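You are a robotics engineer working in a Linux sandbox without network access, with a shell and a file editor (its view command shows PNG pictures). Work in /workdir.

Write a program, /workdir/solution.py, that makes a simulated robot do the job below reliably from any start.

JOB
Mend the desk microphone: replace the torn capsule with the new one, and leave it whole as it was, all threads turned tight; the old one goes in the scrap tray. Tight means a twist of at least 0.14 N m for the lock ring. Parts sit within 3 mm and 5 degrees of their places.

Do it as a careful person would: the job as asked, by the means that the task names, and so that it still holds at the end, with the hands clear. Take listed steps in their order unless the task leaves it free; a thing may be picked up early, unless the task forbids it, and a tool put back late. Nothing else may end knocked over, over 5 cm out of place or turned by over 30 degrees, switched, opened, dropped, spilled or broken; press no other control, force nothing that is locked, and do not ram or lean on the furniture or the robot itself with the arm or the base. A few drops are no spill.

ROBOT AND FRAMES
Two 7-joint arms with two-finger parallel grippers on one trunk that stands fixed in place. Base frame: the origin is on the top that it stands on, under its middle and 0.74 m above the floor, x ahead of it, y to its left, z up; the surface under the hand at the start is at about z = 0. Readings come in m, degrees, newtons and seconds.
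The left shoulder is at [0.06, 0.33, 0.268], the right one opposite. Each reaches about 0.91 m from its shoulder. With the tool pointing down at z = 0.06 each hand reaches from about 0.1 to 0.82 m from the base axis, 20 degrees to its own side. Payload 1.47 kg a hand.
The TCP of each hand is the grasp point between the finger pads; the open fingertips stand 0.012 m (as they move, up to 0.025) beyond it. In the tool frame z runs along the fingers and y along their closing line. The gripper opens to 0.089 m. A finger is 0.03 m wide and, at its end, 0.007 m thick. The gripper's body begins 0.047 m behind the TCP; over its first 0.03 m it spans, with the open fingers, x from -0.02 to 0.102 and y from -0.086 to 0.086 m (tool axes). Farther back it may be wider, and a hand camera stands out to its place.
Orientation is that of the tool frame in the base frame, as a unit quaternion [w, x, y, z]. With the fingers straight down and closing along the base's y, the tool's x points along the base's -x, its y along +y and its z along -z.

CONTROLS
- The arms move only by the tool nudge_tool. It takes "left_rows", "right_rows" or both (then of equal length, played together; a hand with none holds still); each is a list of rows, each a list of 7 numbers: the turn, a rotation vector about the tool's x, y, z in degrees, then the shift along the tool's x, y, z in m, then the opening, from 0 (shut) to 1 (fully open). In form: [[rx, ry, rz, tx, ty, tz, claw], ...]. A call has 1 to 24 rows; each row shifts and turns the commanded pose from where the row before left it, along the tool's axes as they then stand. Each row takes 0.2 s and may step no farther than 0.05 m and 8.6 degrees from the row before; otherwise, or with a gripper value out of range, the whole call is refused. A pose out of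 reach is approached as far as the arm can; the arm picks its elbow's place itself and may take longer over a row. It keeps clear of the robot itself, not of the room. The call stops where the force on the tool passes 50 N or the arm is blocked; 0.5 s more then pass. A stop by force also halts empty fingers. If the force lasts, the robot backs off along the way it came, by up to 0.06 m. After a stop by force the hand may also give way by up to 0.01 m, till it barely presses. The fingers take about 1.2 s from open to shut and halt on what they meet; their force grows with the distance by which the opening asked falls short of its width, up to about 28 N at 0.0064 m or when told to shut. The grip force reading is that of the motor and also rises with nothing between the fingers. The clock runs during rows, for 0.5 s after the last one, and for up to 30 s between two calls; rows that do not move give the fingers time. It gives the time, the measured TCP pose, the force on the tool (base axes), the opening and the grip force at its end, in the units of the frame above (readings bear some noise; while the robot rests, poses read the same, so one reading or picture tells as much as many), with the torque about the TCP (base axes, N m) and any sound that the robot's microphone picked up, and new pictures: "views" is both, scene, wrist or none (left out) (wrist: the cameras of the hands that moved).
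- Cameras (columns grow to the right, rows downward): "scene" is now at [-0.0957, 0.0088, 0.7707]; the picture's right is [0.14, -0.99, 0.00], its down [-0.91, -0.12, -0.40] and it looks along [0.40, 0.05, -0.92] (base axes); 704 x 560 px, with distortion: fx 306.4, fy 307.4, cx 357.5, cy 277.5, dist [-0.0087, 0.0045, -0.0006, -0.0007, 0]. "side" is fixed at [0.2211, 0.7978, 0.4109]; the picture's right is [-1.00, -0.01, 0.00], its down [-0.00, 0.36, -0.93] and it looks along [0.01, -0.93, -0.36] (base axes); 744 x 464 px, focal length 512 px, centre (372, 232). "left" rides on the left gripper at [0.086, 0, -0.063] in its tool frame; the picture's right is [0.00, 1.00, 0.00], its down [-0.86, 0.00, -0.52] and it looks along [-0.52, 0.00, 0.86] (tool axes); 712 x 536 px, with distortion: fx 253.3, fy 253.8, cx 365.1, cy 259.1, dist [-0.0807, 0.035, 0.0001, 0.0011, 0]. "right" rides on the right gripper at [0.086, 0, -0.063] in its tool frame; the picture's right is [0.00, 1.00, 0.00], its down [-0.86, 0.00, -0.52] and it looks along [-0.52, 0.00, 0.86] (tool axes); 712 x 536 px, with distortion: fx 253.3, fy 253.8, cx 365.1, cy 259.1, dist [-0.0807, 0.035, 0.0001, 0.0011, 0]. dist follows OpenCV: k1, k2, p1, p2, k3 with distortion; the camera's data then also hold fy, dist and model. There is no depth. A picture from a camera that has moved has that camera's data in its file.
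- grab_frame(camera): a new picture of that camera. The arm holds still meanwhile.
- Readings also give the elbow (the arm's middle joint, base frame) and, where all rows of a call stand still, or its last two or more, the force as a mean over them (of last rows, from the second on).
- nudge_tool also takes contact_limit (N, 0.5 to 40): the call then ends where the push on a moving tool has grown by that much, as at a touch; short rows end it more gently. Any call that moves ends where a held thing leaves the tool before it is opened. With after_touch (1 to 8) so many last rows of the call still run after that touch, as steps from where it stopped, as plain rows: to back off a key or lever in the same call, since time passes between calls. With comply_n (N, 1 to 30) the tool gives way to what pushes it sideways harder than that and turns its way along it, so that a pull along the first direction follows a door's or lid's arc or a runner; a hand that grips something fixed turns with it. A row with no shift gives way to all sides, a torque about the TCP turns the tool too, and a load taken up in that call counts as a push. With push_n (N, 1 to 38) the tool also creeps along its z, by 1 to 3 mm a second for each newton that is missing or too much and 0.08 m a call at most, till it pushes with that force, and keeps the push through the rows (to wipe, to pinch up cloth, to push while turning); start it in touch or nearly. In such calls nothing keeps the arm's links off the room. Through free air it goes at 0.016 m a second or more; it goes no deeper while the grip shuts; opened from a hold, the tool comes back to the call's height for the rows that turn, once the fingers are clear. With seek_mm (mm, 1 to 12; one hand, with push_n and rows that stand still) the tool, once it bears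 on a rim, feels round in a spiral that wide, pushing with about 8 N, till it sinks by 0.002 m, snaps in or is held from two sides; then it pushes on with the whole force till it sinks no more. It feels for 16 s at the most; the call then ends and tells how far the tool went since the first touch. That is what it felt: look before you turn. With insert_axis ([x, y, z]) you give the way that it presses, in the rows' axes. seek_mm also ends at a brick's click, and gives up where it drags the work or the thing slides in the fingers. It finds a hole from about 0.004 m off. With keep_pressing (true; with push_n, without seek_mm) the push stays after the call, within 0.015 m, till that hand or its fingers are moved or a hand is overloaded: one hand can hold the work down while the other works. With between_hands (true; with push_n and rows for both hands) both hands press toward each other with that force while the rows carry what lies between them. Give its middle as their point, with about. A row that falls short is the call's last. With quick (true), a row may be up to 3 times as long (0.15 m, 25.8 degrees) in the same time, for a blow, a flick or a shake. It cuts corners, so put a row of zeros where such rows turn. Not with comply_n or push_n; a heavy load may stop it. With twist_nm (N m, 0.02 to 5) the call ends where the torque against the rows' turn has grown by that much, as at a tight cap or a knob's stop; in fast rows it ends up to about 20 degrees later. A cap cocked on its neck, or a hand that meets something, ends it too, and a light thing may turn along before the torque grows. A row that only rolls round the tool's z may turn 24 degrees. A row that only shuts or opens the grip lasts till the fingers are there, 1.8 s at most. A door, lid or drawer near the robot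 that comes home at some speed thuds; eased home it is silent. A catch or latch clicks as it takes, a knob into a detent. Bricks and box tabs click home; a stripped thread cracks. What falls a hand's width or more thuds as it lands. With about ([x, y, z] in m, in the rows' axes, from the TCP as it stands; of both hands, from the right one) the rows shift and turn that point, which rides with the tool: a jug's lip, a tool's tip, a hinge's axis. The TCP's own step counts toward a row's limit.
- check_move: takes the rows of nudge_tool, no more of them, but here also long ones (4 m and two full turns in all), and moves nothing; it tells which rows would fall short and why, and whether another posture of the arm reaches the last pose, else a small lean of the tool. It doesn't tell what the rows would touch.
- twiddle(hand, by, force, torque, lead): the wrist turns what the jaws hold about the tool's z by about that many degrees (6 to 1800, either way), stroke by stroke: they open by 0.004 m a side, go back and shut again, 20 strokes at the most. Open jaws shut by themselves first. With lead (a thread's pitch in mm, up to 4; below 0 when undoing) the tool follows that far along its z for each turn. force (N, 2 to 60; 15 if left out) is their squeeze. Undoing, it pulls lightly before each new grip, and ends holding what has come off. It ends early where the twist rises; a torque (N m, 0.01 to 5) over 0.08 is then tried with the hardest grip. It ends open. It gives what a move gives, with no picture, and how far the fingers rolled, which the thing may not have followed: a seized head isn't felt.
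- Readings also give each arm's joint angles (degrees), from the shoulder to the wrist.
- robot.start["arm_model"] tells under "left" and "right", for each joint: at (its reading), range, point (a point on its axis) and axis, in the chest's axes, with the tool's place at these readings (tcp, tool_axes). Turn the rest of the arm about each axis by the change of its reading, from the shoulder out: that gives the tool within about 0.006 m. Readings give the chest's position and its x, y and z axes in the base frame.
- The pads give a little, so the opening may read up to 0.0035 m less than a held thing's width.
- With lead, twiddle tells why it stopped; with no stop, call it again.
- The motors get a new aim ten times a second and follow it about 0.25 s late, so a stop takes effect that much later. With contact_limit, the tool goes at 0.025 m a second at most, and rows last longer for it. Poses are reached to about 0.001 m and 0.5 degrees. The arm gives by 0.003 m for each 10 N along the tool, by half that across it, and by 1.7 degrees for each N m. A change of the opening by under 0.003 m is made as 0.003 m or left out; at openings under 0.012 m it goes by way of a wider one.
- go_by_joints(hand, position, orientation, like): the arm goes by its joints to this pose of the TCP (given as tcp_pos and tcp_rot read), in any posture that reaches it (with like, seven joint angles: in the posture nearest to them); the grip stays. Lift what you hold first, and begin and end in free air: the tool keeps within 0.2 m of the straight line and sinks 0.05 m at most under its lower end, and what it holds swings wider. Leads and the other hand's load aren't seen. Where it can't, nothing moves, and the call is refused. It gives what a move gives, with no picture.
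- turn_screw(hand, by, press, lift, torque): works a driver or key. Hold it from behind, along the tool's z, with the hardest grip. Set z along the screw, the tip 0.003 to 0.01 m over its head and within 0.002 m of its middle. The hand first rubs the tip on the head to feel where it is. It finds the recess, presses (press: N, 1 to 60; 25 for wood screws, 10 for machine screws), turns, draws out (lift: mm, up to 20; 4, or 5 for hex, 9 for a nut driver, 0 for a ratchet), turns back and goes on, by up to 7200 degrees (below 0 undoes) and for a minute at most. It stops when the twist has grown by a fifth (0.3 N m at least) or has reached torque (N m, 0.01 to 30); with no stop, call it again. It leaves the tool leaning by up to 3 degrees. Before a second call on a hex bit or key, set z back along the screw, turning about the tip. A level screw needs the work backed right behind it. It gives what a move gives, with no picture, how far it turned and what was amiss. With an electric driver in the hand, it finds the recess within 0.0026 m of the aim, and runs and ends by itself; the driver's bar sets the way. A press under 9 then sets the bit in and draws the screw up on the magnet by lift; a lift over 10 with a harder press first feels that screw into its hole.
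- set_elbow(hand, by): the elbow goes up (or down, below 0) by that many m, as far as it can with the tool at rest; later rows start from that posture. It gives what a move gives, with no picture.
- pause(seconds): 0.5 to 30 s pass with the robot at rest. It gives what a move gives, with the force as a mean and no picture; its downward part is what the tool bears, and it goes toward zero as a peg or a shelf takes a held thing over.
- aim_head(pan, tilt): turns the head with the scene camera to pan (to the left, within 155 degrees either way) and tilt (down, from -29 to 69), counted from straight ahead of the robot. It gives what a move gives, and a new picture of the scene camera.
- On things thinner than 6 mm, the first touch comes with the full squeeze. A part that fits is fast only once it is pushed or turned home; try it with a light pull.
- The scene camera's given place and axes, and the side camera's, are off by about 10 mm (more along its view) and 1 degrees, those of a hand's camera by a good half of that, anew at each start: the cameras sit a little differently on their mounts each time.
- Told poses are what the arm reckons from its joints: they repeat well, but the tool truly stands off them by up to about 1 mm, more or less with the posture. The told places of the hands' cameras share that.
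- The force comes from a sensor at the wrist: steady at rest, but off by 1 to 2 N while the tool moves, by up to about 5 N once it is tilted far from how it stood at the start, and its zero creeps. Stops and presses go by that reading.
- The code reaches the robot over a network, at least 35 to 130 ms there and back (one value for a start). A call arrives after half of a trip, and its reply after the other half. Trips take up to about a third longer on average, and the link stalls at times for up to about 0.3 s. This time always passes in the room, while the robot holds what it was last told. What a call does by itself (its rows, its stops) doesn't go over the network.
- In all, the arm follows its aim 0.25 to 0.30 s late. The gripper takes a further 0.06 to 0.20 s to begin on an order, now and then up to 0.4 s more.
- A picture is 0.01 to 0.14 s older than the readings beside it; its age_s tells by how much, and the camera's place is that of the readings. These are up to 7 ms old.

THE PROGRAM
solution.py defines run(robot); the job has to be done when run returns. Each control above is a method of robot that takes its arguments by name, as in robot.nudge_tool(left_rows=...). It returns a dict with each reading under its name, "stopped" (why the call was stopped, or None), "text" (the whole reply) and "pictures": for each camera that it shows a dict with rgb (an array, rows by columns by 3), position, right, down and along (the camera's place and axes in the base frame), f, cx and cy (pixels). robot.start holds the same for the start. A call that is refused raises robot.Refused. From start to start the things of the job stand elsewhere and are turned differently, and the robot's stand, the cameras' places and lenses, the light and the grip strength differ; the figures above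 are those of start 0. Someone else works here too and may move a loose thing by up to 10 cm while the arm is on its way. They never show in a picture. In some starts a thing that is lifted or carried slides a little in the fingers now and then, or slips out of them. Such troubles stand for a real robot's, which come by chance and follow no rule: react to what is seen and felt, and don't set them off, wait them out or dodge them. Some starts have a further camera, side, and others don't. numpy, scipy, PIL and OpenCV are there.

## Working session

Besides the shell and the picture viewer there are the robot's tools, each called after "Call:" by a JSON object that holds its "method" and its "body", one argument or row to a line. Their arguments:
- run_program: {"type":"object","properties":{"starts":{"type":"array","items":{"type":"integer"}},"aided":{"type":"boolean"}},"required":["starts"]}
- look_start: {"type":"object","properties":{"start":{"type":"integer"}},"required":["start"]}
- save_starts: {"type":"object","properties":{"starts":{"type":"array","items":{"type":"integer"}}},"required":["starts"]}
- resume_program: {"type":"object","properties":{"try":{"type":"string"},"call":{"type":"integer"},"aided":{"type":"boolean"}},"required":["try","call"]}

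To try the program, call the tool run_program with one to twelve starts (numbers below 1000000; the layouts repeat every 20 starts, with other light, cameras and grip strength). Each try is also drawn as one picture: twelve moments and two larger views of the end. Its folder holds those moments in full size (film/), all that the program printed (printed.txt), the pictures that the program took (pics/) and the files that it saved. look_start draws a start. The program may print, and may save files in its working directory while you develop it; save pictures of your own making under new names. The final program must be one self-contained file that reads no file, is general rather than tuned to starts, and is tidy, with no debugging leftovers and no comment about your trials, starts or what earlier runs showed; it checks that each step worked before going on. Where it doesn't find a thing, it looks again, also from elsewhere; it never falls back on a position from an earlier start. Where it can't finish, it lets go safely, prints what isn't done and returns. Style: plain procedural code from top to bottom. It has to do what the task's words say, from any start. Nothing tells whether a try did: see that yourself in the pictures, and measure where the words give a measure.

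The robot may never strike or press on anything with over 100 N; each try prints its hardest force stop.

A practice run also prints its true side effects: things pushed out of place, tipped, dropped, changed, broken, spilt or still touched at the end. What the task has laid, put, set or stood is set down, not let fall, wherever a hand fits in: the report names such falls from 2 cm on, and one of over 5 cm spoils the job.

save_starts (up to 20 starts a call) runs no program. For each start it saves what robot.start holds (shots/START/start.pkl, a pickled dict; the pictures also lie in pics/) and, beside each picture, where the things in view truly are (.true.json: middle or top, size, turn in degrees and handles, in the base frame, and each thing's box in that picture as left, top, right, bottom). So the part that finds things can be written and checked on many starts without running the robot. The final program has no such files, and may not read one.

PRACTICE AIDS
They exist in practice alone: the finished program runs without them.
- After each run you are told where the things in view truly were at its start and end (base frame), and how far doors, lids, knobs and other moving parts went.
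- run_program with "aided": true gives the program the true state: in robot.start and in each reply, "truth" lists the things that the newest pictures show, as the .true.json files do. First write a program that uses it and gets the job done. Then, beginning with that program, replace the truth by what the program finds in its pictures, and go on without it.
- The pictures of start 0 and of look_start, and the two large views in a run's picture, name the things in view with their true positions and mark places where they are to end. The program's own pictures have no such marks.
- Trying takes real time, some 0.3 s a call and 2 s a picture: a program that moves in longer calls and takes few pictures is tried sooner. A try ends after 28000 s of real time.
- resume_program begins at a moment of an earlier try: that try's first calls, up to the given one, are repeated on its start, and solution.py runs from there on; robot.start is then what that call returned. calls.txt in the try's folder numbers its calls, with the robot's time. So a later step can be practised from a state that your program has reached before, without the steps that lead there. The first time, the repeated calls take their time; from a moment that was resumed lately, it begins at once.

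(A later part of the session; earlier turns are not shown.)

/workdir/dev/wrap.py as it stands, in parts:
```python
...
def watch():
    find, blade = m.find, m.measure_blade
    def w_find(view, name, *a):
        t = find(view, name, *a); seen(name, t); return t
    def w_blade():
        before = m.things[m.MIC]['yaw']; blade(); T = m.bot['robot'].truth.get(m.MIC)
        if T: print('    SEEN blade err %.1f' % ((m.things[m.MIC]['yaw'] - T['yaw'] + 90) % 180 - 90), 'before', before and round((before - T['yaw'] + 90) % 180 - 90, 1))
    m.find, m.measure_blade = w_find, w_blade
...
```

```bash
cd /workdir; sed -n 930,1380p main.py
```

```text
    else:
        look_at(name)
    thing = things[name]
    if has_moved(before, thing):
        raise Trouble('the %s is not where it was' % name)
    p, R, width = grip(name, thing, *way)
    if lean or np.linalg.norm((p - pose()[0])[:2]) > 0.02:
        travel(p + 0.07 * UP, R)
    move(p + min(0.03, top_of(name, thing)) * UP, R)
    if move(p, R, contact_limit=4) and pose()[0][2] > p[2] + 0.005:
        raise lost(name, 'the fingers met something over the %s' % name)
    if close_on(width, any_way=name in CAPSULES and purpose == 'shift'):
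        raise lost(name, 'the fingers did not close on the %s' % name)
    foot, (tip, spin) = frame(name, thing)[1], thing['rest']
    if purpose == 'stand up':
        note_held(name, foot, LYING if tip > 90 else STANDING, lean + min(tip, 90), spin)
    else:
        note_held(name, foot, thing['rest'], lean, -way[0])
    del things[name]
    move(p + 0.05 * UP)


def as_put_down(held, p, R):
    return thing_at(at_height(p + R @ held['anchor'], 0), yaw_of(R) + held['twist'], held['rest'])


def put_down(p, R):
    """Lower the held part until it bears at about this pose, let go and draw the hand up."""
    held = bot['held']
    travel(p + 0.06 * UP, R)
    move(p + 0.02 * UP, R)
    for limit in (2, 4):
        if move(p - 0.012 * UP, R, step=0.01, contact_limit=limit) and pose()[0][2] < p[2] + 0.003:
            break
    bot['held'] = None
    things[held['name']] = as_put_down(held, p, R)
    jaws(held['width'] + 0.024)
    rise(PARTS[held['name']]['height'] + 0.065)


def set_aside(taker, purpose):
    """Put the held part on a bare place of the table from which the hand named can go on with it."""
    hand, held = bot['hand'], bot['held']

    def rate(target):
        rating = rate_grip(hand, held['name'], *target, held['width'])
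        if rating < 0.004:
            return -1
        return min(rating, best_way(taker, held['name'], as_put_down(held, *target), purpose)[1])

    turned = ((spot, tool(yaw, held['lean'])) for spot in bare_spots(hand, at_height(pose()[0], 0))[:80]
              for yaw in yaws_for(hand, spot, 50)[:5])
    target = easiest(((spot - R @ held['anchor'], R) for spot, R in turned), rate)
    if target is None:
        raise Trouble('no room for the %s' % held['name'])
    put_down(*target)


def set_aside_for_fitting():
    if bot['held']['rest'] == STANDING:
        set_aside(bot['fitter'], 'fit')
    else:
        set_aside(bot['hand'], 'stand up')


def make_ready(name):
    """See to it that a part stands where the fitting hand can take it from above."""
    for _ in range(5):
        if best_way(bot['fitter'], name, things[name], 'fit')[1] > 0.006:
            return
        plans = [(hand, purpose) for purpose in ('stand up', 'shift') for hand in (bot['hand'], other(bot['hand']))]
        plan = easiest(plans, lambda plan: best_way(plan[0], name, things[name], plan[1])[1], enough=0.01)
        if plan is None:
            break
        use(plan[0])
        take_from_table(name, plan[1])
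        set_aside_for_fitting()
        look_at(name)
    raise lost(name, 'the %s cannot be brought to the hand' % name)


# ---------------------------------------------------------------- work on the microphone

def rate_at_microphone(hand, name, yaw):
    p = at_height(things[MIC]['pos'], PARTS[name]['seat'] + PARTS[name]['hold'])
    return rate_grip(hand, MIC, p, tool(yaw), upright_width(name))


def free_turn(hand):
    """The first and the last yaw of the longest stroke that a hand can make around the microphone."""
    middle = yaws_for(hand, things[MIC]['pos'])[0]
    best = run = []
    for yaw in middle + np.arange(-150, 151, 10):
        run = run + [yaw] if rate_at_microphone(hand, RING, yaw) > 0.001 else []
        best = max(best, run, key=len)
    return (best[0], best[-1]) if best else (middle, middle)


def choose_fitter():
    """Use the hand with the most room around the microphone; the right one if that has enough."""
    def room(hand):
        stroke = np.ptp(free_turn(hand))
        return min(stroke, 200), hand == 'right' if stroke else SIDE[hand] * things[MIC]['pos'][1] > 0

    for _ in range(2):
        bot['fitter'] = max(SIDE, key=room)
        use(bot['fitter'])
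        if room(bot['fitter'])[0] >= 25:
            return
    raise Trouble('no hand has room to work on the microphone')


def hover_over_microphone(name):
    """Bring the hand over the microphone, turned as this part needs it, and measure the microphone anew."""
    hand, before = bot['hand'], things[MIC]
    low, high = free_turn(hand)
    middle = (low + high) / 2
    yaws = [middle]
    if name in CAPSULES and before['yaw'] is not None:
        yaws = sorted((before['yaw'], before['yaw'] + 180), key=lambda option: -np.cos(np.radians(option - middle)))
    elif name in (SCREEN, GRILLE) and bot['held']:
        yaws = [bot['taken_at'].get(name, middle) - bot['held']['twist'], middle]
    yaw = easiest(yaws, lambda option: rate_at_microphone(hand, name, option), enough=0.012)
    if yaw is None or low == high:
        raise Trouble('the %s hand has no room at the microphone' % hand)
    travel(at_height(before['pos'], HOVER), tool(yaw))
    measure(MIC)
    if has_moved(before, things[MIC]):
        things[MIC]['yaw'] = None
        raise Trouble('the microphone is not where it was')
    if name in CAPSULES:
        move(at_height(things[MIC]['pos'], CLOSE), tool(yaw))
        measure_blade()
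        turn = (things[MIC]['yaw'] - yaw + 90) % 180 - 90
        if abs(turn) > 15:
            return hover_over_microphone(name)
        yaw += turn
    return tool(yaw)


def reach_for(name):
    """Bring the open fingers around a part that is on the microphone."""
    part = PARTS[name]
    jaws(wide_enough(part['width']))
    R = hover_over_microphone(name)
    p = at_height(things[MIC]['pos'], part['seat'] + part['hold'])
    move(at_height(p, CLOSE), R)
    if move(p, R, contact_limit=4) and pose()[0][2] > p[2] + 0.012:
        raise Trouble('the fingers met something over the %s' % name)


def close_on_microphone(name):
    difference = close_on(upright_width(name))
    if difference < 0:
        stack.remove(name)
        things[name] = thing_at(things[MIC]['pos'])
        raise lost(name, 'the %s is not on the microphone' % name)
    if difference > 0:
        raise Trouble('the fingers did not close on the %s' % name)


def ring_holds():
    """Draw the gripped ring up by 4 mm. If its thread holds, the arm gives instead, at about 9 N."""
    before = reading('contact_force')[2]
    nudge([[0, 0, 0, 0, 0, -0.002]] * 2 + [[0] * 6] * 2)
    if before - reading('contact_force')[2] < 4.5:
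        return False
    nudge([[0, 0, 0, 0, 0, 0.004]])
    return True


def turn_ring(degrees, **options):
    """Turn the gripped ring along its thread. That draws the hand round the true axis, which is noted."""
    before = pose()[0]
    stopped = roll(degrees, PITCH, **options)
    things[MIC]['pos'] = at_height((before + pose()[0]) / 2, 0)
    return stopped


def grip_ring(yaw):
    """Open the fingers, turn the hand to this yaw around the ring, and grip it again."""
    jaws(wide_enough(PARTS[RING]['width']))
    middle = yaws_for(bot['hand'], things[MIC]['pos'])[0]
    now = middle + (yaw_of(pose()[1]) - middle + 180) % 360 - 180
    if abs(now - yaw) > 1:
        roll(now - yaw)
    move(at_height(things[MIC]['pos'], PARTS[RING]['seat'] + PARTS[RING]['hold'] + THREAD_LENGTH / 2), tool(yaw))
    close_on_microphone(RING)


def unscrew():
    """Undo the ring stroke by stroke. The strokes are cut so that it comes free in the middle of one."""
    low, high = free_turn(bot['hand'])
    whole = 360 * THREAD_LENGTH / PITCH
    count = np.ceil(whole / (high - low) - 0.5) + 0.5
    for stroke in range(int(count) + 3):
        grip_ring(low)
        if stroke == 0 and not ring_holds():
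            return
        turn_ring(-whole / count)
        if not ring_holds():
            return
    raise Trouble('the lock ring does not come off')


def pull_capsule():
    """Pull with less than the microphone weighs. The grip has brought the blade in line with the hand."""
    things[MIC]['yaw'] = yaw_of(pose()[1])
    if nudge([[0, 0, 0, 0, 0, -0.001]] * 20, contact_limit=21):
        raise Trouble('the capsule does not come off')


def take_off(name):
    """Take a part off the microphone and lift it clear."""
    reach_for(name)
    if name == RING:
        unscrew()
    else:
        close_on_microphone(name)
    if name in CAPSULES:
        pull_capsule()
    note_held(name, pose()[0] - PARTS[name]['hold'] * UP)
    stack.remove(name)
    bot['taken_at'][name] = yaw_of(pose()[1])
    if move(at_height(pose()[0], HOVER), contact_limit=10):
        raise Trouble('the %s is caught on the microphone' % name)


def feel_way_in(seated):
    """While the TCP is over this height, feel round for the way down, for as long as that gains depth."""
    for _ in range(4):
        height = pose()[0][2]
        if height < seated + 0.002:
            return
        stay(3, push_n=7, seek_mm=4)
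        if pose()[0][2] > height - 0.0015:
            stay(4, push_n=1, comply_n=1)
            return


def press_home():
    """Push the capsule onto its blade, harder each time, until it snaps in; then try it with a pull."""
    for force in (12, 20, 28, 34, 38):
        if bot['snapped']:
            break
        stay(12, push_n=force, comply_n=2)
    stay(8, push_n=1, comply_n=1)
    if not nudge([[0, 0, 0, 0, 0, -0.0005]] * 10, contact_limit=2.5):
        raise Trouble('the new capsule has not gone home')


def put_on(name):
    """Lower the held part onto its seat and let go. It may hang a little lower in the fingers than it was taken."""
    R = hover_over_microphone(name)
    seat = PARTS[name]['seat'] + {RING: THREAD_LENGTH, NEW: 0.002}.get(name, 0)
    p = at_height(things[MIC]['pos'], seat) - R @ bot['held']['anchor']
    bot['snapped'] = False
    move(at_height(p, pose()[0][2] - 0.005), R)
    move(p - 0.008 * UP, R, contact_limit=2)
    feel_way_in(p[2])
    if name in (SCREEN, GRILLE) and name in bot['fallen'] and pose()[0][2] > p[2] + 0.035:
        bot['held']['rest'] = UPSIDE_DOWN
        raise Trouble('the %s is upside down' % name)
    if pose()[0][2] > p[2] + (0.004 if name == NEW else 0.012):
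        raise Trouble('the %s does not go onto its seat' % name)
    if name == NEW:
        press_home()
    bot['held'] = None
    stack.append(name)
    jaws(wide_enough(PARTS[name]['width']))


def is_seated(name):
    """Feel with the shut fingertips whether the part's top is at its proper height."""
    top = PARTS[name]['seat'] + PARTS[name]['height'] + fingertip(0)
    move(at_height(things[MIC]['pos'], top + 0.02))
    jaws(0)
    move(at_height(things[MIC]['pos'], top - 0.006), step=0.003, contact_limit=2)
    return abs(pose()[0][2] - top) < 0.0025


def tighten():
    """Run the ring down its thread, then draw it up in small steps until the twist is right."""
    low, high = free_turn(bot['hand'])
    caught = False
    for _ in range(int(720 * THREAD_LENGTH / PITCH / (high - low)) + 1):
        grip_ring(high)
        if turn_ring(high - low, step=12, twist_nm=0.12):
            break
        caught = caught or ring_holds()
        if not caught:
            feel_way_in(0)
    grip_ring(high)
    for _ in range(20):
        roll(2)
        if reading('wrist_torque')[2] >= TIGHT:
            jaws(wide_enough(PARTS[RING]['width']))
            return
    raise Trouble('the lock ring does not get tight')


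# ---------------------------------------------------------------- the steps of the job

def prepare(name):
    choose_fitter()
    make_ready(name)


def remove(name):
    if name in stack:
        choose_fitter()
        take_off(name)
    if bot['held'] and name != TORN:
        set_aside_for_fitting()


def tray_pose(hand, anchor, lean=0):
    """The easiest pose that sets a held part on the tray's floor, as it stood if possible."""
    pos = at_height(things[TRAY]['pos'], TRAY_FLOOR)
    poses = ((pos - tool(yaw, lean + more) @ anchor, tool(yaw, lean + more))
             for more in (0, -20, 20, -35, 35) for yaw in yaws_for(hand, pos))
    return easiest(poses, lambda option: ease(hand, *option, 0.12, but=TRAY, opening=0.04), enough=0.012)


def in_tray(name):
    if name not in things:
        return False
    return bool((np.abs(tool(things[TRAY]['yaw']).T @ (things[name]['pos'] - things[TRAY]['pos']))[:2]
                 < TRAY_SIZE[:2] / 2).all())


def scrap(name):
    """Carry a part to the tray, by way of the table if only the other hand gets there, and see it lie inside."""
    if name in stack:
        remove(name)
    if in_tray(name):
        return
    if not bot['held']:
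        takers = [hand for hand in SIDE if tray_pose(hand, [0, 0, PARTS[name]['hold']])]
        taker = easiest(takers + list(SIDE), lambda hand: best_way(hand, name, things[name], 'shift')[1], 0.004)
        use(taker or bot['hand'])
        take_from_table(name, 'shift')
    hand, held = bot['hand'], bot['held']
    for _ in range(2):
        before = things[TRAY]
        if tray_pose(hand, held['anchor'], held['lean']):
            look_at(TRAY)
        if not has_moved(before, things[TRAY]):
            break
    target = tray_pose(hand, held['anchor'], held['lean'])
    if target is None:
        set_aside(other(hand), 'shift')
        raise Trouble('the tray is out of reach of the %s hand' % hand)
    put_down(*target)
    look_at(TRAY)
    measure(name)
    if not in_tray(name):
        raise Trouble('the %s is not in the tray' % name)


def fit(name):
    """Put a part on the microphone and make sure that it sits as it should."""
    if name == NEW and name in stack:
        take_off(name)
        set_aside_for_fitting()
    if name not in stack:
        make_ready(name)
        choose_fitter()
        take_from_table(name, 'fit')
        put_on(name)
    elif name == RING:
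        reach_for(name)
    else:
        hover_over_microphone(name)
    if name == RING:
        tighten()
    elif not is_seated(name):
        take_off(name)
        raise Trouble('the %s did not sit right' % name)
    rise(HOVER)


STEPS = [(survey, None, 'find the things on the table'),
         (prepare, NEW, 'stand the new capsule up'),
         (remove, RING, 'unscrew the lock ring'),
         (remove, GRILLE, 'take off the grille'),
         (remove, SCREEN, 'take off the pop screen'),
         (remove, TORN, 'pull off the torn capsule'),
         (scrap, TORN, 'put the torn capsule in the scrap tray'),
         (fit, NEW, 'fit the new capsule'),
         (fit, SCREEN, 'put the pop screen back'),
         (fit, GRILLE, 'put the grille back'),
         (fit, RING, 'screw the lock ring tight')]


def draw_back():
    """Lift the hand clear, and put down what it holds."""
    if not bot['held']:
        jaws(float(reading('opening')) + 0.02)
    with suppress(Trouble):
        rise(HOVER)
    if bot['held']:
        set_aside(bot['hand'], 'shift')


def attempt(step, name, words):
    """Do a step; after a trouble, draw back, search for what is lost and try again."""
    for tries in range(7):
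        try:
            if tries:
                draw_back()
            if tries > 1:
                raise_arm(bot['hand'])
            for missing in [missing for missing, thing in things.items() if thing.get('lost')]:
                search(missing)
            step(name)
            return True
        except (Trouble, bot['robot'].Refused) as trouble:
            print('Could not %s yet: %s.' % (words, trouble))
    return False


def begin(robot):
    """Read the arms' geometry and take both hands up, out of the head camera's view."""
    start = robot.start
    bot.update(robot=robot, reply=start, arms={}, mounts={}, claw=dict.fromkeys(SIDE, 1.0), working=None, held=None,
               snapped=False, failed=[], missed=[], fallen=set(), taken_at={})
    things.clear()
    stack[:] = [TORN, SCREEN, GRILLE, RING]
    for hand in SIDE:
        arm = bot['arms'][hand] = {key: np.array(value, float) for key, value in start['arm_model'][hand].items()}
        arm['point'] += start['chest position']
        arm['tcp'] += start['chest position']
    for hand in sorted(SIDE, key=lambda hand: -SIDE[hand] * start[hand + '_tcp_pos'][1]):
        bot['hand'] = hand
        rise(0.42)
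        swing(READY)


def run(robot):
    begin(robot)
    for number, (step, name, words) in enumerate(STEPS):
        if not attempt(step, name, words):
            print('Not done: %s.' % '; '.join(words for _, _, words in STEPS[number:]))
            break
    else:
        print('The microphone is mended.')
    attempt(lambda _: (draw_back(), raise_arm(bot['hand'])), None, 'take the hand clear')
```

```bash
cd /workdir; cat dev/wrap.py; cat dev/c.sh; time python3 dev/mock.py 0 3 8 12 15 2>&1 | tail -30
```

```text
"""Development wrapper: logs calls, and can replace main's vision by the truth."""
import contextlib, sys, pickle, os, traceback, time, numpy as np
sys.path.insert(0, '/workdir')
import main as m
np.set_printoptions(precision=4, suppress=True, linewidth=200)
SAVE = True
DROPS = 0
LOW = True
LINES = 6
CARRIES = [(m.NEW, 'prepare'), (m.RING, 'remove'), (m.GRILLE, 'remove'), (m.SCREEN, 'remove'), (m.TORN, 'remove'), (m.TORN, 'scrap'), (m.NEW, 'fit'), (m.SCREEN, 'fit'), (m.GRILLE, 'fit'), (m.RING, 'fit')]
class Proxy:
    def __init__(s, robot):
        s.robot = robot; s.start = robot.start; s.Refused = robot.Refused; s.n = 0; s.truth = {}; s.tag = ''
        s.rng = np.random.default_rng(int(1e4 * abs(sum(robot.start['left_tcp_pos']) + sum(robot.start['pictures']['scene']['position']))) if robot.start.get('pictures', {}).get('scene') else 0)
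        s.plan = [CARRIES[i] for i in s.rng.choice(len(CARRIES), DROPS, replace=False)]
    def drop(s, name, k, fr):
        held = m.bot.get('held')
        if not held or not any(n == held['name'] and st in fr for n, st in s.plan): return None
        h = m.bot['hand']; p, R = m.pose(); part = s.rng.uniform(.1, .9)
        if LOW:
            if name != 'nudge_tool' or fr[-1] != 'move' or fr[-2] not in ('take_off', 'take_from_table'): return None
            v = R.T @ m.UP * s.rng.uniform(.025, .065) / 3; s.n += 1
            s.robot.nudge_tool(**{h + '_rows': [[0, 0, 0, *map(float, v), 0]] * 3}); v = np.zeros(3)
        elif name == 'go_by_joints':
            q0 = m.reading('joint angles'); q = q0 + part * (np.array(k['like']) - q0); p1, R1 = m.chain(h, q)[2:]; x, y, z, w = m.Rotation.from_matrix(R1).as_quat()
            s.robot.go_by_joints(hand=h, position=p1.tolist(), orientation=[w, x, y, z], like=q.tolist())
            v = np.array(k['position']) - p1; v = R1.T @ v / np.linalg.norm(v) * s.rng.uniform(0, .02); s.n += 1
        elif name == 'nudge_tool' and s.rng.random() < .15 and len(k[h + '_rows']) > 1 and any(k[h + '_rows'][0][3:6]) and not k.get('push_n'):
            rows = k[h + '_rows']; s.robot.nudge_tool(**{**k, h + '_rows': rows[:max(1, int(part * len(rows)))]}); v = np.zeros(3); s.n += 1
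        else: return None
        s.plan = [(n, st) for n, st in s.plan if not (n == held['name'] and st in fr)]
        c = (held['width'] + .012) / .089
        r = s.robot.nudge_tool(**{h + '_rows': [[0, 0, 0, *map(float, v), c]] * 3 + [[0] * 6 + [c]] * 2 + [[0] * 7]})
        print('DROPPED', held['name'], 'in', '>'.join(fr[1:3] + fr[-2:]), 'at', np.round(r[h + '_tcp_pos'], 2), [l for l in r['text'].split('\n') if 'heard' in l])
        return dict(r, stopped='the held thing left the tool')
    def __getattr__(s, name):
        def f(**k):
            fr = [x.name for x in traceback.extract_stack()[:-1] if x.filename.endswith('main.py') and x.name not in ('act', 'nudge', 'run', 'stay')]
            try:
                r = s.drop(name, k, fr) or getattr(s.robot, name)(**k)
            except s.robot.Refused as e:
                s.n += 1; print(s.n, 'REFUSED', name, '>'.join(fr), str(e)[:200], 'from', m.reading('joint angles'), 'to', np.round(k.get('like', 0), 1)); raise
            s.n += 1
            h = k.get('hand') or ('left' if 'left_rows' in k else 'right' if 'right_rows' in k else m.bot['hand'])
            o = {a: b for a, b in k.items() if a not in ('left_rows', 'right_rows', 'hand', 'position', 'orientation', 'like')}
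            if h + '_tcp_pos' in r:
                snd = [l for l in r['text'].split('\n') if 'heard' in l]
                w, x, y, z = r[h + '_tcp_rot']; R = m.Rotation.from_quat([x, y, z, w]).as_matrix()
                print(f"{s.n} [{r['clock']:.0f}] {h[0]} {'>'.join(fr[-4:])} {' '.join(f'{a}={b}' for a, b in o.items())} p={np.array(r[h+'_tcp_pos'])} y={m.yaw_of(R):.0f} F={r[h+'_contact_force']} Tz={r[h+'_wrist_torque'][2]} op={r[h+'_opening']}",
                      ('STOP ' + r['stopped'].split('): ')[-1][:60]) if r['stopped'] else '', *snd, 'SHORT' if 'short' in r['text'] else '')
            if 'truth' in r and r.get('pictures'):
                s.truth = {t['name']: {'centre': t.get('top'), 'tilt': 0, 'foot_top_z': 0, **t} for t in r['truth']}
            if SAVE and r.get('pictures'):
                for cam, pic in r['pictures'].items():
                    meta = dict(cam=cam, call=s.n, where=fr, truth=r.get('truth'), stack=list(m.stack), held=m.bot['held'], things={a: dict(b) for a, b in m.things.items()},
                                reply={a: b for a, b in {**m.bot['reply'], **r}.items() if a not in ('pictures', 'truth')}, pic={a: b for a, b in pic.items() if a != 'rgb'}, tag=s.tag, mounts=dict(m.bot['mounts']), fitter=m.bot.get('fitter'))
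                    pickle.dump(meta, open(f'meta_{s.n + 1:03d}_{cam}.pkl', 'wb'))
            return r
        return f

def from_truth(name, t):
    c = m.at_height(t['centre'], 0)
    if name == m.LEAFLET:
        return m.thing_at(c - m.heading(t['yaw'] + 90) * t['size'][1] / 2, t['yaw'])
    if name in (m.MIC, m.TRAY):
        return m.thing_at(c, t['yaw'])
    if 45 < t['tilt'] < 135:
        edge = name in m.CAPSULES and (t['rest'] == m.ON_EDGE if 'rest' in t else abs(t['tilt'] - 80) < 2.5 and t['centre'][2] > .011)
        u = t.get('u', t['yaw'] - 90 * (not edge) + 180 * edge)
        return m.thing_at(c + (m.PARTS[name]['waist'] - m.PARTS[name]['height'] / 2) * m.heading(u), u, m.ON_EDGE if edge else m.LYING)
    return m.thing_at(c, t['yaw'], m.UPSIDE_DOWN if t['tilt'] > 90 else m.STANDING)
def show(name):
    t = m.bot['robot'].truth.get(name)
    print('    TRUTH', name, t and (t['centre'], 'yaw', t['yaw'], 'tilt', t['tilt'], t['foot_top_z']))
def t_survey(_):
    m.act('aim_head', pan=0, tilt=66)
    T = m.bot['robot'].truth
    import layouts
    L = min((layouts.truth(i) for i in range(20)), key=lambda L: np.linalg.norm(np.array(L[m.MIC]['centre']) - T[m.MIC]['centre']))
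    T = {**L, **T}
    for hand in m.SIDE: m.raise_arm(hand)
    for n in (m.MIC, m.TRAY, m.LEAFLET, m.NEW):
        show(n); m.things[n] = from_truth(n, T[n])
    m.things[m.MIC]['yaw'] = None
def t_measure(name):
    m.bot['robot'].tag = name
    m.bot['robot'].grab_frame(camera=m.bot['hand']); show(name)
    if m.bot['held']:
        t = m.bot['robot'].truth.get(m.bot['held']['name']); p, R = m.pose()
        if t: print('    HELD', t['name'], 'centre in tool', 1000 * R.T @ (t['centre'] - p), 'tilt', t['tilt'], 'yaw-hand', round(t['yaw'] - m.yaw_of(R)))
    if name not in m.bot['robot'].truth:
        raise m.lost(name, 'not seen')
    new = from_truth(name, m.bot['robot'].truth[name])
    if name == m.MIC or name in (m.RING, m.GRILLE, m.SCREEN) and not m.is_tipped(new): new['yaw'] = m.things[name]['yaw']
    elif name in m.CAPSULES and not m.is_tipped(new): new['yaw'] += 180 * round((m.things[name]['yaw'] - new['yaw']) / 180)
    m.things[name] = new
def t_measure_blade():
    m.bot['robot'].tag = 'blade'
    m.bot['robot'].grab_frame(camera=m.bot['hand']); show(m.MIC)
    m.things[m.MIC]['yaw'] = m.bot['robot'].truth[m.MIC]['yaw'] + (np.random.choice([-5, 5]) if m.TORN in m.stack else 0)
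def t_search(name):
    m.bot['robot'].tag = 'search ' + name
    m.bot['robot'].grab_frame(camera=m.bot['hand']); show(name)
    for h in (m.bot['hand'], m.other(m.bot['hand'])): m.raise_arm(h)
    m.bot['working'] = None
    m.bot['robot'].grab_frame(camera='scene'); show(name)
    t = m.bot['robot'].truth.get(name)
    if name in m.stack: m.stack.remove(name)
    if name in m.PARTS and (t is None or t['foot_top_z'][0] > 0.05): m.stack.append(name); del m.things[name]
    else: m.things[name] = from_truth(name, t)
    m.use(m.bot['fitter'])
def t_calibrate():
    hand = m.bot['hand']; m.bot['mounts'][hand] = 0
    middle = m.yaws_for(hand, m.things[m.MIC]['pos'])[0]
    for turn, height in ((-120, .3), (-120, m.HOVER), (0, m.HOVER), (0, .3), (120, .3), (120, m.HOVER)):
        m.fly_over(m.things[m.MIC]['pos'], height, [middle + turn + d for d in (0, -25, 25, -50, 50)]); t_measure(m.MIC)
def pull_capsule():
    m.things[m.MIC]['yaw'] = m.yaw_of(m.pose()[1])
    for limit in (7, 11, 15, 18, 21):
        if not m.nudge([[0, 0, 0, 0, 0, -0.001]] * 16, contact_limit=limit): print('PULL below', limit); return
    raise m.Trouble('the capsule does not come off')
WORD = {m.STANDING: '', m.LYING: 'lying', m.ON_EDGE: 'on edge', m.UPSIDE_DOWN: 'upside down'}
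def error(name, t, T):
    """centre error in mm, yaw error, same rest"""
    g = from_truth(name, T); c = t['pos']
    if name in m.PARTS: R, foot = m.frame(name, t); c = foot + R[:, 2] * m.PARTS[name]['height'] / 2
    dy = 0 if m.is_round(name, t) else (t['yaw'] - g['yaw'] + 90) % 180 - 90
    return 1000 * (c - T['centre'])[:2], dy, g['rest'] == t['rest'] or not m.is_tipped(g) and not m.is_tipped(t)
def seen(name, t):
    T = m.bot['robot'].truth.get(name)
    if t is None or T is None or name == m.LEAFLET:
        print('    SEEN' if t else 'UNSEEN', name, t and (t['pos'], round(float(t['yaw'])), WORD[t['rest']], round(float(t.get('score', 0)), 2)), 'truth', T and (T['centre'], T['tilt'])); return
    e, dy, same = error(name, t, T)
    bad = not same or abs(dy) > 12 or np.linalg.norm(e) > (5 if m.bot['hand'] in m.bot['mounts'] and m.bot['working'] else 50)
    print('MISSEEN' if bad else '    SEEN', name, 'err %.1f %.1f yaw %.1f' % (*e, dy), WORD[t['rest']], 'score %.2f' % t.get('score', 0), 'truth', T['centre'], 'tilt', T['tilt'])
    if m.bot['held']:
        t = m.bot['robot'].truth.get(m.bot['held']['name']); p, R = m.pose()
        if t: print('    HELD', t['name'], 'centre in tool', (1000 * R.T @ (t['centre'] - p)).round(1), 'tilt', t['tilt'], 'yaw-hand', round(t['yaw'] - m.yaw_of(R)))
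def watch():
    find, blade = m.find, m.measure_blade
    def w_find(view, name, *a):
        t = find(view, name, *a); seen(name, t); return t
    def w_blade():
        before = m.things[m.MIC]['yaw']; blade(); T = m.bot['robot'].truth.get(m.MIC)
        if T: print('    SEEN blade err %.1f' % ((m.things[m.MIC]['yaw'] - T['yaw'] + 90) % 180 - 90), 'before', before and round((before - T['yaw'] + 90) % 180 - 90, 1))
    m.find, m.measure_blade = w_find, w_blade
def aided(*names):
    for n in names: setattr(m, n, globals()['t_' + n])
    m.STEPS[0] = (m.survey, *m.STEPS[0][1:])
def run(robot, log='log.txt'):
    t0 = time.process_time()
    P = Proxy(robot); out = sys.stdout
    with open(log, 'w', buffering=1) as f, contextlib.redirect_stdout(f):
        try:
            m.run(P)
        except Exception:
            traceback.print_exc(file=sys.stdout)
        print('END calls', P.n, 'clock %.0f' % m.bot['reply']['clock'], 'cpu %.0f' % (time.process_time() - t0))
    L = [l.rstrip()[:150] for l in open(log) if l.strip() and not l[0].isdigit() and not l.startswith(('    TRUTH', '    HELD', '    SEEN', 'PULL'))]
    print('\n'.join(L[-LINES:]))
def restore(robot, run, call):
    """Set main's state as it was at the last picture before this call of an earlier try."""
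    import glob
    f = max((f for f in glob.glob(f'/workdir/runs/{run}/meta_*.pkl') if int(f.split('_')[-2]) <= call + 1), key=lambda f: int(f.split('_')[-2]))
    d = pickle.load(open(f, 'rb')); start = pickle.load(open('/workdir/shots/0/start.pkl', 'rb')); P = Proxy(robot); P.n = call
    m.bot.update(robot=P, reply=robot.start, arms={}, mounts=dict(d.get('mounts', {})), claw=dict.fromkeys(m.SIDE, 1.0), working=d['cam'], hand=d['cam'], fitter=d.get('fitter', d['cam']), held=d['held'], snapped=False, failed=[], missed=[], fallen=set(), taken_at={})
    m.things.clear(); m.things.update(d['things']); m.stack[:] = d['stack']
    for hand in m.SIDE:
        arm = m.bot['arms'][hand] = {key: np.array(value, float) for key, value in start['arm_model'][hand].items()}
        arm['point'] += start['chest position']; arm['tcp'] += start['chest position']
        m.bot['claw'][hand] = robot.start[hand + '_opening'] / .089 if robot.start[hand + '_grip_force'] < 8 else 0
    return P
sed -E 's/ +/ /g; s/the force on the tool changed by as much as was asked; the c/force/; s/hover_over_microphone/hom/; s/take_from_table/tft/; s/attempt>//; s/set_aside_for_fitting/saff/; s/><genexpr>//; s/ Tz=-?0\.0[01]?\b//; s/ F=\[-?0\.[0-9], -?0\.[0-9], -?0\.[0-9]\]//' | cut -c1-${1:-170}
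0 The microphone is mended.
END calls 263 clock 381 cpu 7
3 The microphone is mended.
END calls 265 clock 382 cpu 9
8 The microphone is mended.
END calls 339 clock 463 cpu 9
12 The microphone is mended.
END calls 412 clock 532 cpu 7
15 The microphone is mended.
END calls 267 clock 390 cpu 7
real	0m40.253s
user	0m39.210s
sys	0m0.345s
```

```bash
cd /workdir; python3 - <<'E'
import re
s=open('dev/wrap.py').read()
s=s.replace("LINES = 6\n","LINES = 6\nALWAYS = []\n")
s=s.replace("replace=False)]\n","replace=False)] + list(ALWAYS)\n")
open('dev/wrap.py','w').write(s)
E
cat > solution.py <<'E'
import sys; sys.path.insert(0,'/workdir/dev'); import wrap
wrap.watch(); wrap.LINES = 2; wrap.DROPS = 2; wrap.ALWAYS = [(wrap.m.TORN, 'remove')]; run = wrap.run
E
```

```text
(no output)
```

Call:
{"method": "run_program", "body": {
  "starts": [144,145,146,147,148,149,150,151,152,153,154,155],
  "aided": true
}}

```text
start 144: the program ran to its end; ended at 634 s after 373 calls; force stops 0; side effects: none; picture: runs/040_start144/film.png
truly, at the start (base frame, m): microphone body middle [0.196, -0.138, 0.053], turned -103.0 degrees; mesh grille middle [0.196, -0.138, 0.119], turned -103.0 degrees; new capsule middle [0.189, 0.084, 0.007], turned -43.0 degrees; lock ring middle [0.196, -0.138, 0.085], turned -103.0 degrees; scrap tray top [0.275, 0.18, 0.003], turned -90.0 degrees; microphone leaflet middle [0.55, -0.126, 0.133], turned -107.0 degrees; scrap tray middle [0.275, 0.18, 0.013], turned -90.0 degrees
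truly, at the end (base frame, m): microphone body middle [0.198, -0.137, 0.053], turned -101.0 degrees; mesh grille middle [0.198, -0.137, 0.119], turned 27.0 degrees; new capsule middle [0.198, -0.137, 0.117], turned -101.0 degrees; lock ring middle [0.198, -0.137, 0.085], turned -56.0 degrees; torn capsule middle [0.264, 0.178, 0.011], turned 95.0 degrees; scrap tray top [0.269, 0.178, 0.003], turned -90.0 degrees
The microphone is mended.
END calls 373 clock 634 cpu 32

start 145: the program ran to its end; ended at 561 s after 341 calls; force stops 0; side effects: none; picture: runs/040_start145/film.png
truly, at the start (base frame, m): microphone body middle [0.293, 0.086, 0.053], turned -120.0 degrees; mesh grille middle [0.293, 0.086, 0.119], turned -120.0 degrees; new capsule middle [0.166, -0.251, 0.007], turned -134.0 degrees; lock ring middle [0.293, 0.086, 0.085], turned -120.0 degrees; scrap tray top [0.225, 0.33, 0.003], turned -90.0 degrees; microphone leaflet middle [0.509, 0.105, 0.133], turned -90.0 degrees; scrap tray middle [0.225, 0.33, 0.013], turned -90.0 degrees
truly, at the end (base frame, m): microphone body middle [0.291, 0.083, 0.053], turned -119.0 degrees; mesh grille middle [0.291, 0.083, 0.119], turned 124.0 degrees; new capsule middle [0.291, 0.083, 0.117], turned 58.0 degrees; lock ring middle [0.291, 0.083, 0.085], turned 144.0 degrees; torn capsule middle [0.218, 0.314, 0.011], turned -84.0 degrees; scrap tray top [0.218, 0.319, 0.003], turned -98.0 degrees
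The microphone is mended.
END calls 341 clock 561 cpu 28

start 146: the program ran to its end; ended at 422 s after 260 calls; force stops 0; side effects: cm capsule torn was dropped, not set down; picture: runs/040_start146/film.png
truly, at the start (base frame, m): microphone body middle [0.16, -0.041, 0.053], turned -61.0 degrees; mesh grille middle [0.16, -0.041, 0.119], turned -61.0 degrees; new capsule middle [0.216, -0.173, 0.007], turned -156.0 degrees; lock ring middle [0.16, -0.041, 0.085], turned -61.0 degrees; scrap tray top [0.225, 0.18, 0.003], turned -90.0 degrees; microphone leaflet middle [0.488, -0.167, 0.133], turned -73.0 degrees; scrap tray middle [0.225, 0.18, 0.013], turned -90.0 degrees
truly, at the end (base frame, m): microphone body middle [0.159, -0.043, 0.053], turned -60.0 degrees; pop screen middle [0.323, 0.168, 0.025], turned -140.0 degrees; mesh grille middle [0.259, -0.12, 0.033], turned -86.0 degrees; new capsule middle [0.349, 0.151, 0.019], turned 19.0 degrees; lock ring middle [0.11, 0.09, 0.008], turned -19.0 degrees; torn capsule middle [0.355, 0.041, 0.007], turned -90.0 degrees; scrap tray top [0.225, 0.18, 0.003], turned -90.0 degrees
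MISSEEN torn capsule err -24.2 112.6 yaw -5.3 on edge score 0.25 truth [0.355, 0.041, 0.007] tilt 92
END calls 260 clock 422 cpu 48

start 147: the program ran to its end; ended at 497 s after 294 calls; force stops 0; side effects: none; picture: runs/040_start147/film.png
truly, at the start (base frame, m): microphone body middle [0.269, 0.095, 0.053], turned -75.0 degrees; mesh grille middle [0.269, 0.095, 0.119], turned -75.0 degrees; new capsule middle [0.134, -0.192, 0.007], turned -175.0 degrees; lock ring middle [0.269, 0.095, 0.085], turned -75.0 degrees; scrap tray top [0.275, 0.38, 0.003], turned -90.0 degrees; microphone leaflet middle [0.484, 0.141, 0.133], turned -90.0 degrees; scrap tray middle [0.275, 0.38, 0.013], turned -90.0 degrees
truly, at the end (base frame, m): microphone body middle [0.27, 0.094, 0.053], turned -76.0 degrees; mesh grille middle [0.27, 0.095, 0.119], turned -78.0 degrees; new capsule middle [0.27, 0.094, 0.117], turned -78.0 degrees; lock ring middle [0.27, 0.094, 0.085], turned -29.0 degrees; torn capsule middle [0.277, 0.381, 0.023], turned -107.0 degrees; scrap tray top [0.276, 0.382, 0.003], turned -90.0 degrees
The microphone is mended.
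END calls 294 clock 497 cpu 21

start 148: the program ran to its end; ended at 807 s after 464 calls; force stops 0; side effects: cm capsule torn was dropped, not set down; picture: runs/040_start148/film.png
truly, at the start (base frame, m): microphone body middle [0.074, 0.164, 0.053], turned -137.0 degrees; mesh grille middle [0.074, 0.164, 0.119], turned -137.0 degrees; new capsule middle [0.136, -0.003, 0.007], turned -58.0 degrees; lock ring middle [0.074, 0.164, 0.085], turned -137.0 degrees; scrap tray top [0.225, 0.43, 0.003], turned -90.0 degrees; microphone leaflet middle [0.471, 0.047, 0.133], turned -99.0 degrees; scrap tray middle [0.225, 0.43, 0.013], turned -90.0 degrees; silica gel box middle [0.295, 0.77, 0.03], turned -99.0 degrees
truly, at the end (base frame, m): microphone body middle [0.074, 0.161, 0.053], turned -140.0 degrees; pop screen middle [0.109, 0.03, 0.025], turned -103.0 degrees; mesh grille middle [0.29, 0.24, 0.033], turned -67.0 degrees; new capsule middle [0.2, 0.031, 0.019], turned -21.0 degrees; lock ring middle [0.23, 0.149, 0.008], turned -57.0 degrees; torn capsule middle [0.033, 0.253, 0.013], turned -112.0 degrees; scrap tray top [0.225, 0.43, 0.003], turned -90.0 degrees
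MISSEEN torn capsule err 571.3 -811.6 yaw -63.7 on edge score 0.21 truth [0.033, 0.253, 0.013] tilt 80
END calls 464 clock 807 cpu 118

start 149: the program ran to its end; ended at 423 s after 253 calls; force stops 0; side effects: cm scrap was dropped, not set down; picture: runs/040_start149/film.png
truly, at the start (base frame, m): microphone body middle [0.214, -0.026, 0.053], turned -153.0 degrees; mesh grille middle [0.214, -0.026, 0.119], turned -153.0 degrees; new capsule middle [0.263, -0.236, 0.007], turned 148.0 degrees; lock ring middle [0.214, -0.026, 0.085], turned -153.0 degrees; scrap tray top [0.275, 0.18, 0.003], turned -90.0 degrees; scrap tray middle [0.275, 0.18, 0.013], turned -90.0 degrees; microphone leaflet middle [0.552, -0.218, 0.133], turned -87.0 degrees
truly, at the end (base frame, m): microphone body middle [0.213, -0.027, 0.053], turned -152.0 degrees; pop screen middle [0.379, -0.15, 0.025], turned -86.0 degrees; mesh grille middle [0.14, 0.092, 0.033], turned -134.0 degrees; new capsule middle [0.29, -0.151, 0.019], turned 156.0 degrees; lock ring middle [0.351, -0.029, 0.008], turned -140.0 degrees; torn capsule middle [0.247, 0.2, 0.017], turned 18.0 degrees; scrap tray top [0.268, 0.178, 0.003], turned -81.0 degrees
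MISSEEN torn capsule err 6.3 -0.5 yaw -10.0  score 0.27 truth [0.247, 0.2, 0.017] tilt 80
END calls 253 clock 423 cpu 46

start 150: the program ran to its end; ended at 394 s after 246 calls; force stops 0; side effects: none; picture: runs/040_start150/film.png
truly, at the start (base frame, m): microphone body middle [0.135, -0.147, 0.053], turned -137.0 degrees; mesh grille middle [0.135, -0.147, 0.119], turned -137.0 degrees; new capsule middle [0.288, -0.053, 0.007], turned -36.0 degrees; lock ring middle [0.135, -0.147, 0.085], turned -137.0 degrees; scrap tray top [0.225, 0.23, 0.003], turned -90.0 degrees; microphone leaflet middle [0.46, 0.013, 0.133], turned -81.0 degrees; lint free wipes box middle [0.295, -0.63, 0.03], turned -81.0 degrees
truly, at the end (base frame, m): microphone body middle [0.135, -0.147, 0.053], turned -138.0 degrees; pop screen middle [0.23, 0.088, 0.025], turned -111.0 degrees; mesh grille middle [0.2, -0.001, 0.033], turned -123.0 degrees; new capsule middle [0.288, -0.062, 0.019], turned 160.0 degrees; lock ring middle [0.259, -0.21, 0.008], turned -95.0 degrees; torn capsule middle [0.322, -0.152, 0.013], turned 134.0 degrees; scrap tray top [0.225, 0.23, 0.003], turned -90.0 degrees
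Could not take the hand clear yet: the right arm was held up on its way.
END calls 246 clock 394 cpu 37

start 151: the program ran to its end; ended at 948 s after 479 calls; force stops 0; side effects: none; picture: runs/040_start151/film.png
truly, at the start (base frame, m): microphone body middle [0.361, -0.015, 0.053], turned -106.0 degrees; mesh grille middle [0.361, -0.015, 0.119], turned -106.0 degrees; new capsule middle [0.162, -0.083, 0.007], turned 33.0 degrees; lock ring middle [0.361, -0.015, 0.085], turned -106.0 degrees; scrap tray top [0.162, 0.051, 0.003], turned 18.0 degrees; microphone leaflet middle [0.591, 0.048, 0.133], turned -94.0 degrees; scrap tray middle [0.162, 0.051, 0.013], turned 18.0 degrees
truly, at the end (base frame, m): microphone body middle [0.361, -0.015, 0.053], turned -106.0 degrees; mesh grille middle [0.361, -0.015, 0.119], turned -106.0 degrees; new capsule middle [0.116, -0.06, 0.007], turned 65.0 degrees; lock ring middle [0.361, -0.015, 0.085], turned -106.0 degrees; scrap tray top [0.162, 0.051, 0.003], turned 18.0 degrees; scrap tray middle [0.162, 0.051, 0.013], turned 18.0 degrees; microphone leaflet middle [0.591, 0.048, 0.133], turned -94.0 degrees
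Could not take the hand clear yet: the new capsule is nowhere to be seen.
END calls 479 clock 948 cpu 97

start 152: the program ran to its end; ended at 709 s after 451 calls; force stops 0; side effects: none; picture: runs/040_start152/film.png
truly, at the start (base frame, m): microphone body middle [0.052, 0.168, 0.053], turned -72.0 degrees; mesh grille middle [0.052, 0.168, 0.119], turned -72.0 degrees; new capsule middle [0.274, 0.077, 0.007], turned -116.0 degrees; lock ring middle [0.052, 0.168, 0.085], turned -72.0 degrees; scrap tray top [0.283, 0.194, 0.003], turned 67.0 degrees; microphone leaflet middle [0.501, 0.093, 0.133], turned -94.0 degrees; scrap tray middle [0.283, 0.194, 0.013], turned 67.0 degrees
truly, at the end (base frame, m): microphone body middle [0.05, 0.166, 0.053], turned -69.0 degrees; mesh grille middle [0.05, 0.167, 0.119], turned 165.0 degrees; new capsule middle [0.05, 0.166, 0.117], turned -70.0 degrees; lock ring middle [0.05, 0.166, 0.085], turned -169.0 degrees; torn capsule middle [0.282, 0.192, 0.023], turned 67.0 degrees; scrap tray top [0.284, 0.195, 0.003], turned 67.0 degrees
The microphone is mended.
END calls 451 clock 709 cpu 22

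start 153: the program ran to its end; ended at 566 s after 322 calls; force stops 0; side effects: none; picture: runs/040_start153/film.png
truly, at the start (base frame, m): microphone body middle [0.165, -0.071, 0.053], turned -100.0 degrees; mesh grille middle [0.165, -0.071, 0.119], turned -100.0 degrees; new capsule middle [0.289, -0.315, 0.007], turned -130.0 degrees; lock ring middle [0.165, -0.071, 0.085], turned -100.0 degrees; scrap tray top [0.275, 0.18, 0.003], turned -90.0 degrees; microphone leaflet middle [0.537, -0.161, 0.133], turned -78.0 degrees; scrap tray middle [0.275, 0.18, 0.013], turned -90.0 degrees
truly, at the end (base frame, m): microphone body middle [0.164, -0.074, 0.053], turned -103.0 degrees; mesh grille middle [0.164, -0.073, 0.119], turned -98.0 degrees; new capsule middle [0.164, -0.074, 0.117], turned 75.0 degrees; lock ring middle [0.164, -0.074, 0.085], turned 177.0 degrees; torn capsule middle [0.286, 0.175, 0.011], turned -110.0 degrees; scrap tray top [0.28, 0.177, 0.003], turned -88.0 degrees
The microphone is mended.
END calls 322 clock 566 cpu 26

start 154: the program ran to its end; ended at 598 s after 351 calls; force stops 0; side effects: none; picture: runs/040_start154/film.png
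truly, at the start (base frame, m): microphone body middle [0.142, 0.117, 0.053], turned -60.0 degrees; mesh grille middle [0.142, 0.117, 0.119], turned -60.0 degrees; new capsule middle [0.381, -0.06, 0.007], turned 1.0 degrees; lock ring middle [0.142, 0.117, 0.085], turned -60.0 degrees; scrap tray top [0.225, 0.38, 0.003], turned -90.0 degrees; microphone leaflet middle [0.448, 0.246, 0.133], turned -108.0 degrees; scrap tray middle [0.225, 0.38, 0.013], turned -90.0 degrees
truly, at the end (base frame, m): microphone body middle [0.141, 0.114, 0.053], turned -59.0 degrees; mesh grille middle [0.14, 0.114, 0.119], turned -66.0 degrees; new capsule middle [0.141, 0.114, 0.117], turned -60.0 degrees; lock ring middle [0.141, 0.114, 0.085], turned -24.0 degrees; torn capsule middle [0.225, 0.373, 0.011], turned -179.0 degrees; scrap tray top [0.225, 0.381, 0.003], turned -90.0 degrees
The microphone is mended.
END calls 351 clock 598 cpu 29

start 155: the program ran to its end; ended at 475 s after 293 calls; force stops 0; side effects: none; picture: runs/040_start155/film.png
truly, at the start (base frame, m): microphone body middle [0.241, -0.019, 0.053], turned -143.0 degrees; mesh grille middle [0.241, -0.019, 0.119], turned -143.0 degrees; new capsule middle [0.12, -0.21, 0.007], turned -144.0 degrees; lock ring middle [0.241, -0.019, 0.085], turned -143.0 degrees; scrap tray top [0.225, 0.23, 0.003], turned -90.0 degrees; microphone leaflet middle [0.506, 0.084, 0.133], turned -90.0 degrees; scrap tray middle [0.225, 0.23, 0.013], turned -90.0 degrees
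truly, at the end (base frame, m): microphone body middle [0.24, -0.019, 0.053], turned -141.0 degrees; mesh grille middle [0.239, -0.02, 0.119], turned -142.0 degrees; new capsule middle [0.24, -0.019, 0.117], turned 42.0 degrees; lock ring middle [0.24, -0.019, 0.085], turned -108.0 degrees; torn capsule middle [0.226, 0.229, 0.023], turned -107.0 degrees; scrap tray top [0.225, 0.231, 0.003], turned -90.0 degrees
The microphone is mended.
END calls 293 clock 475 cpu 21
```

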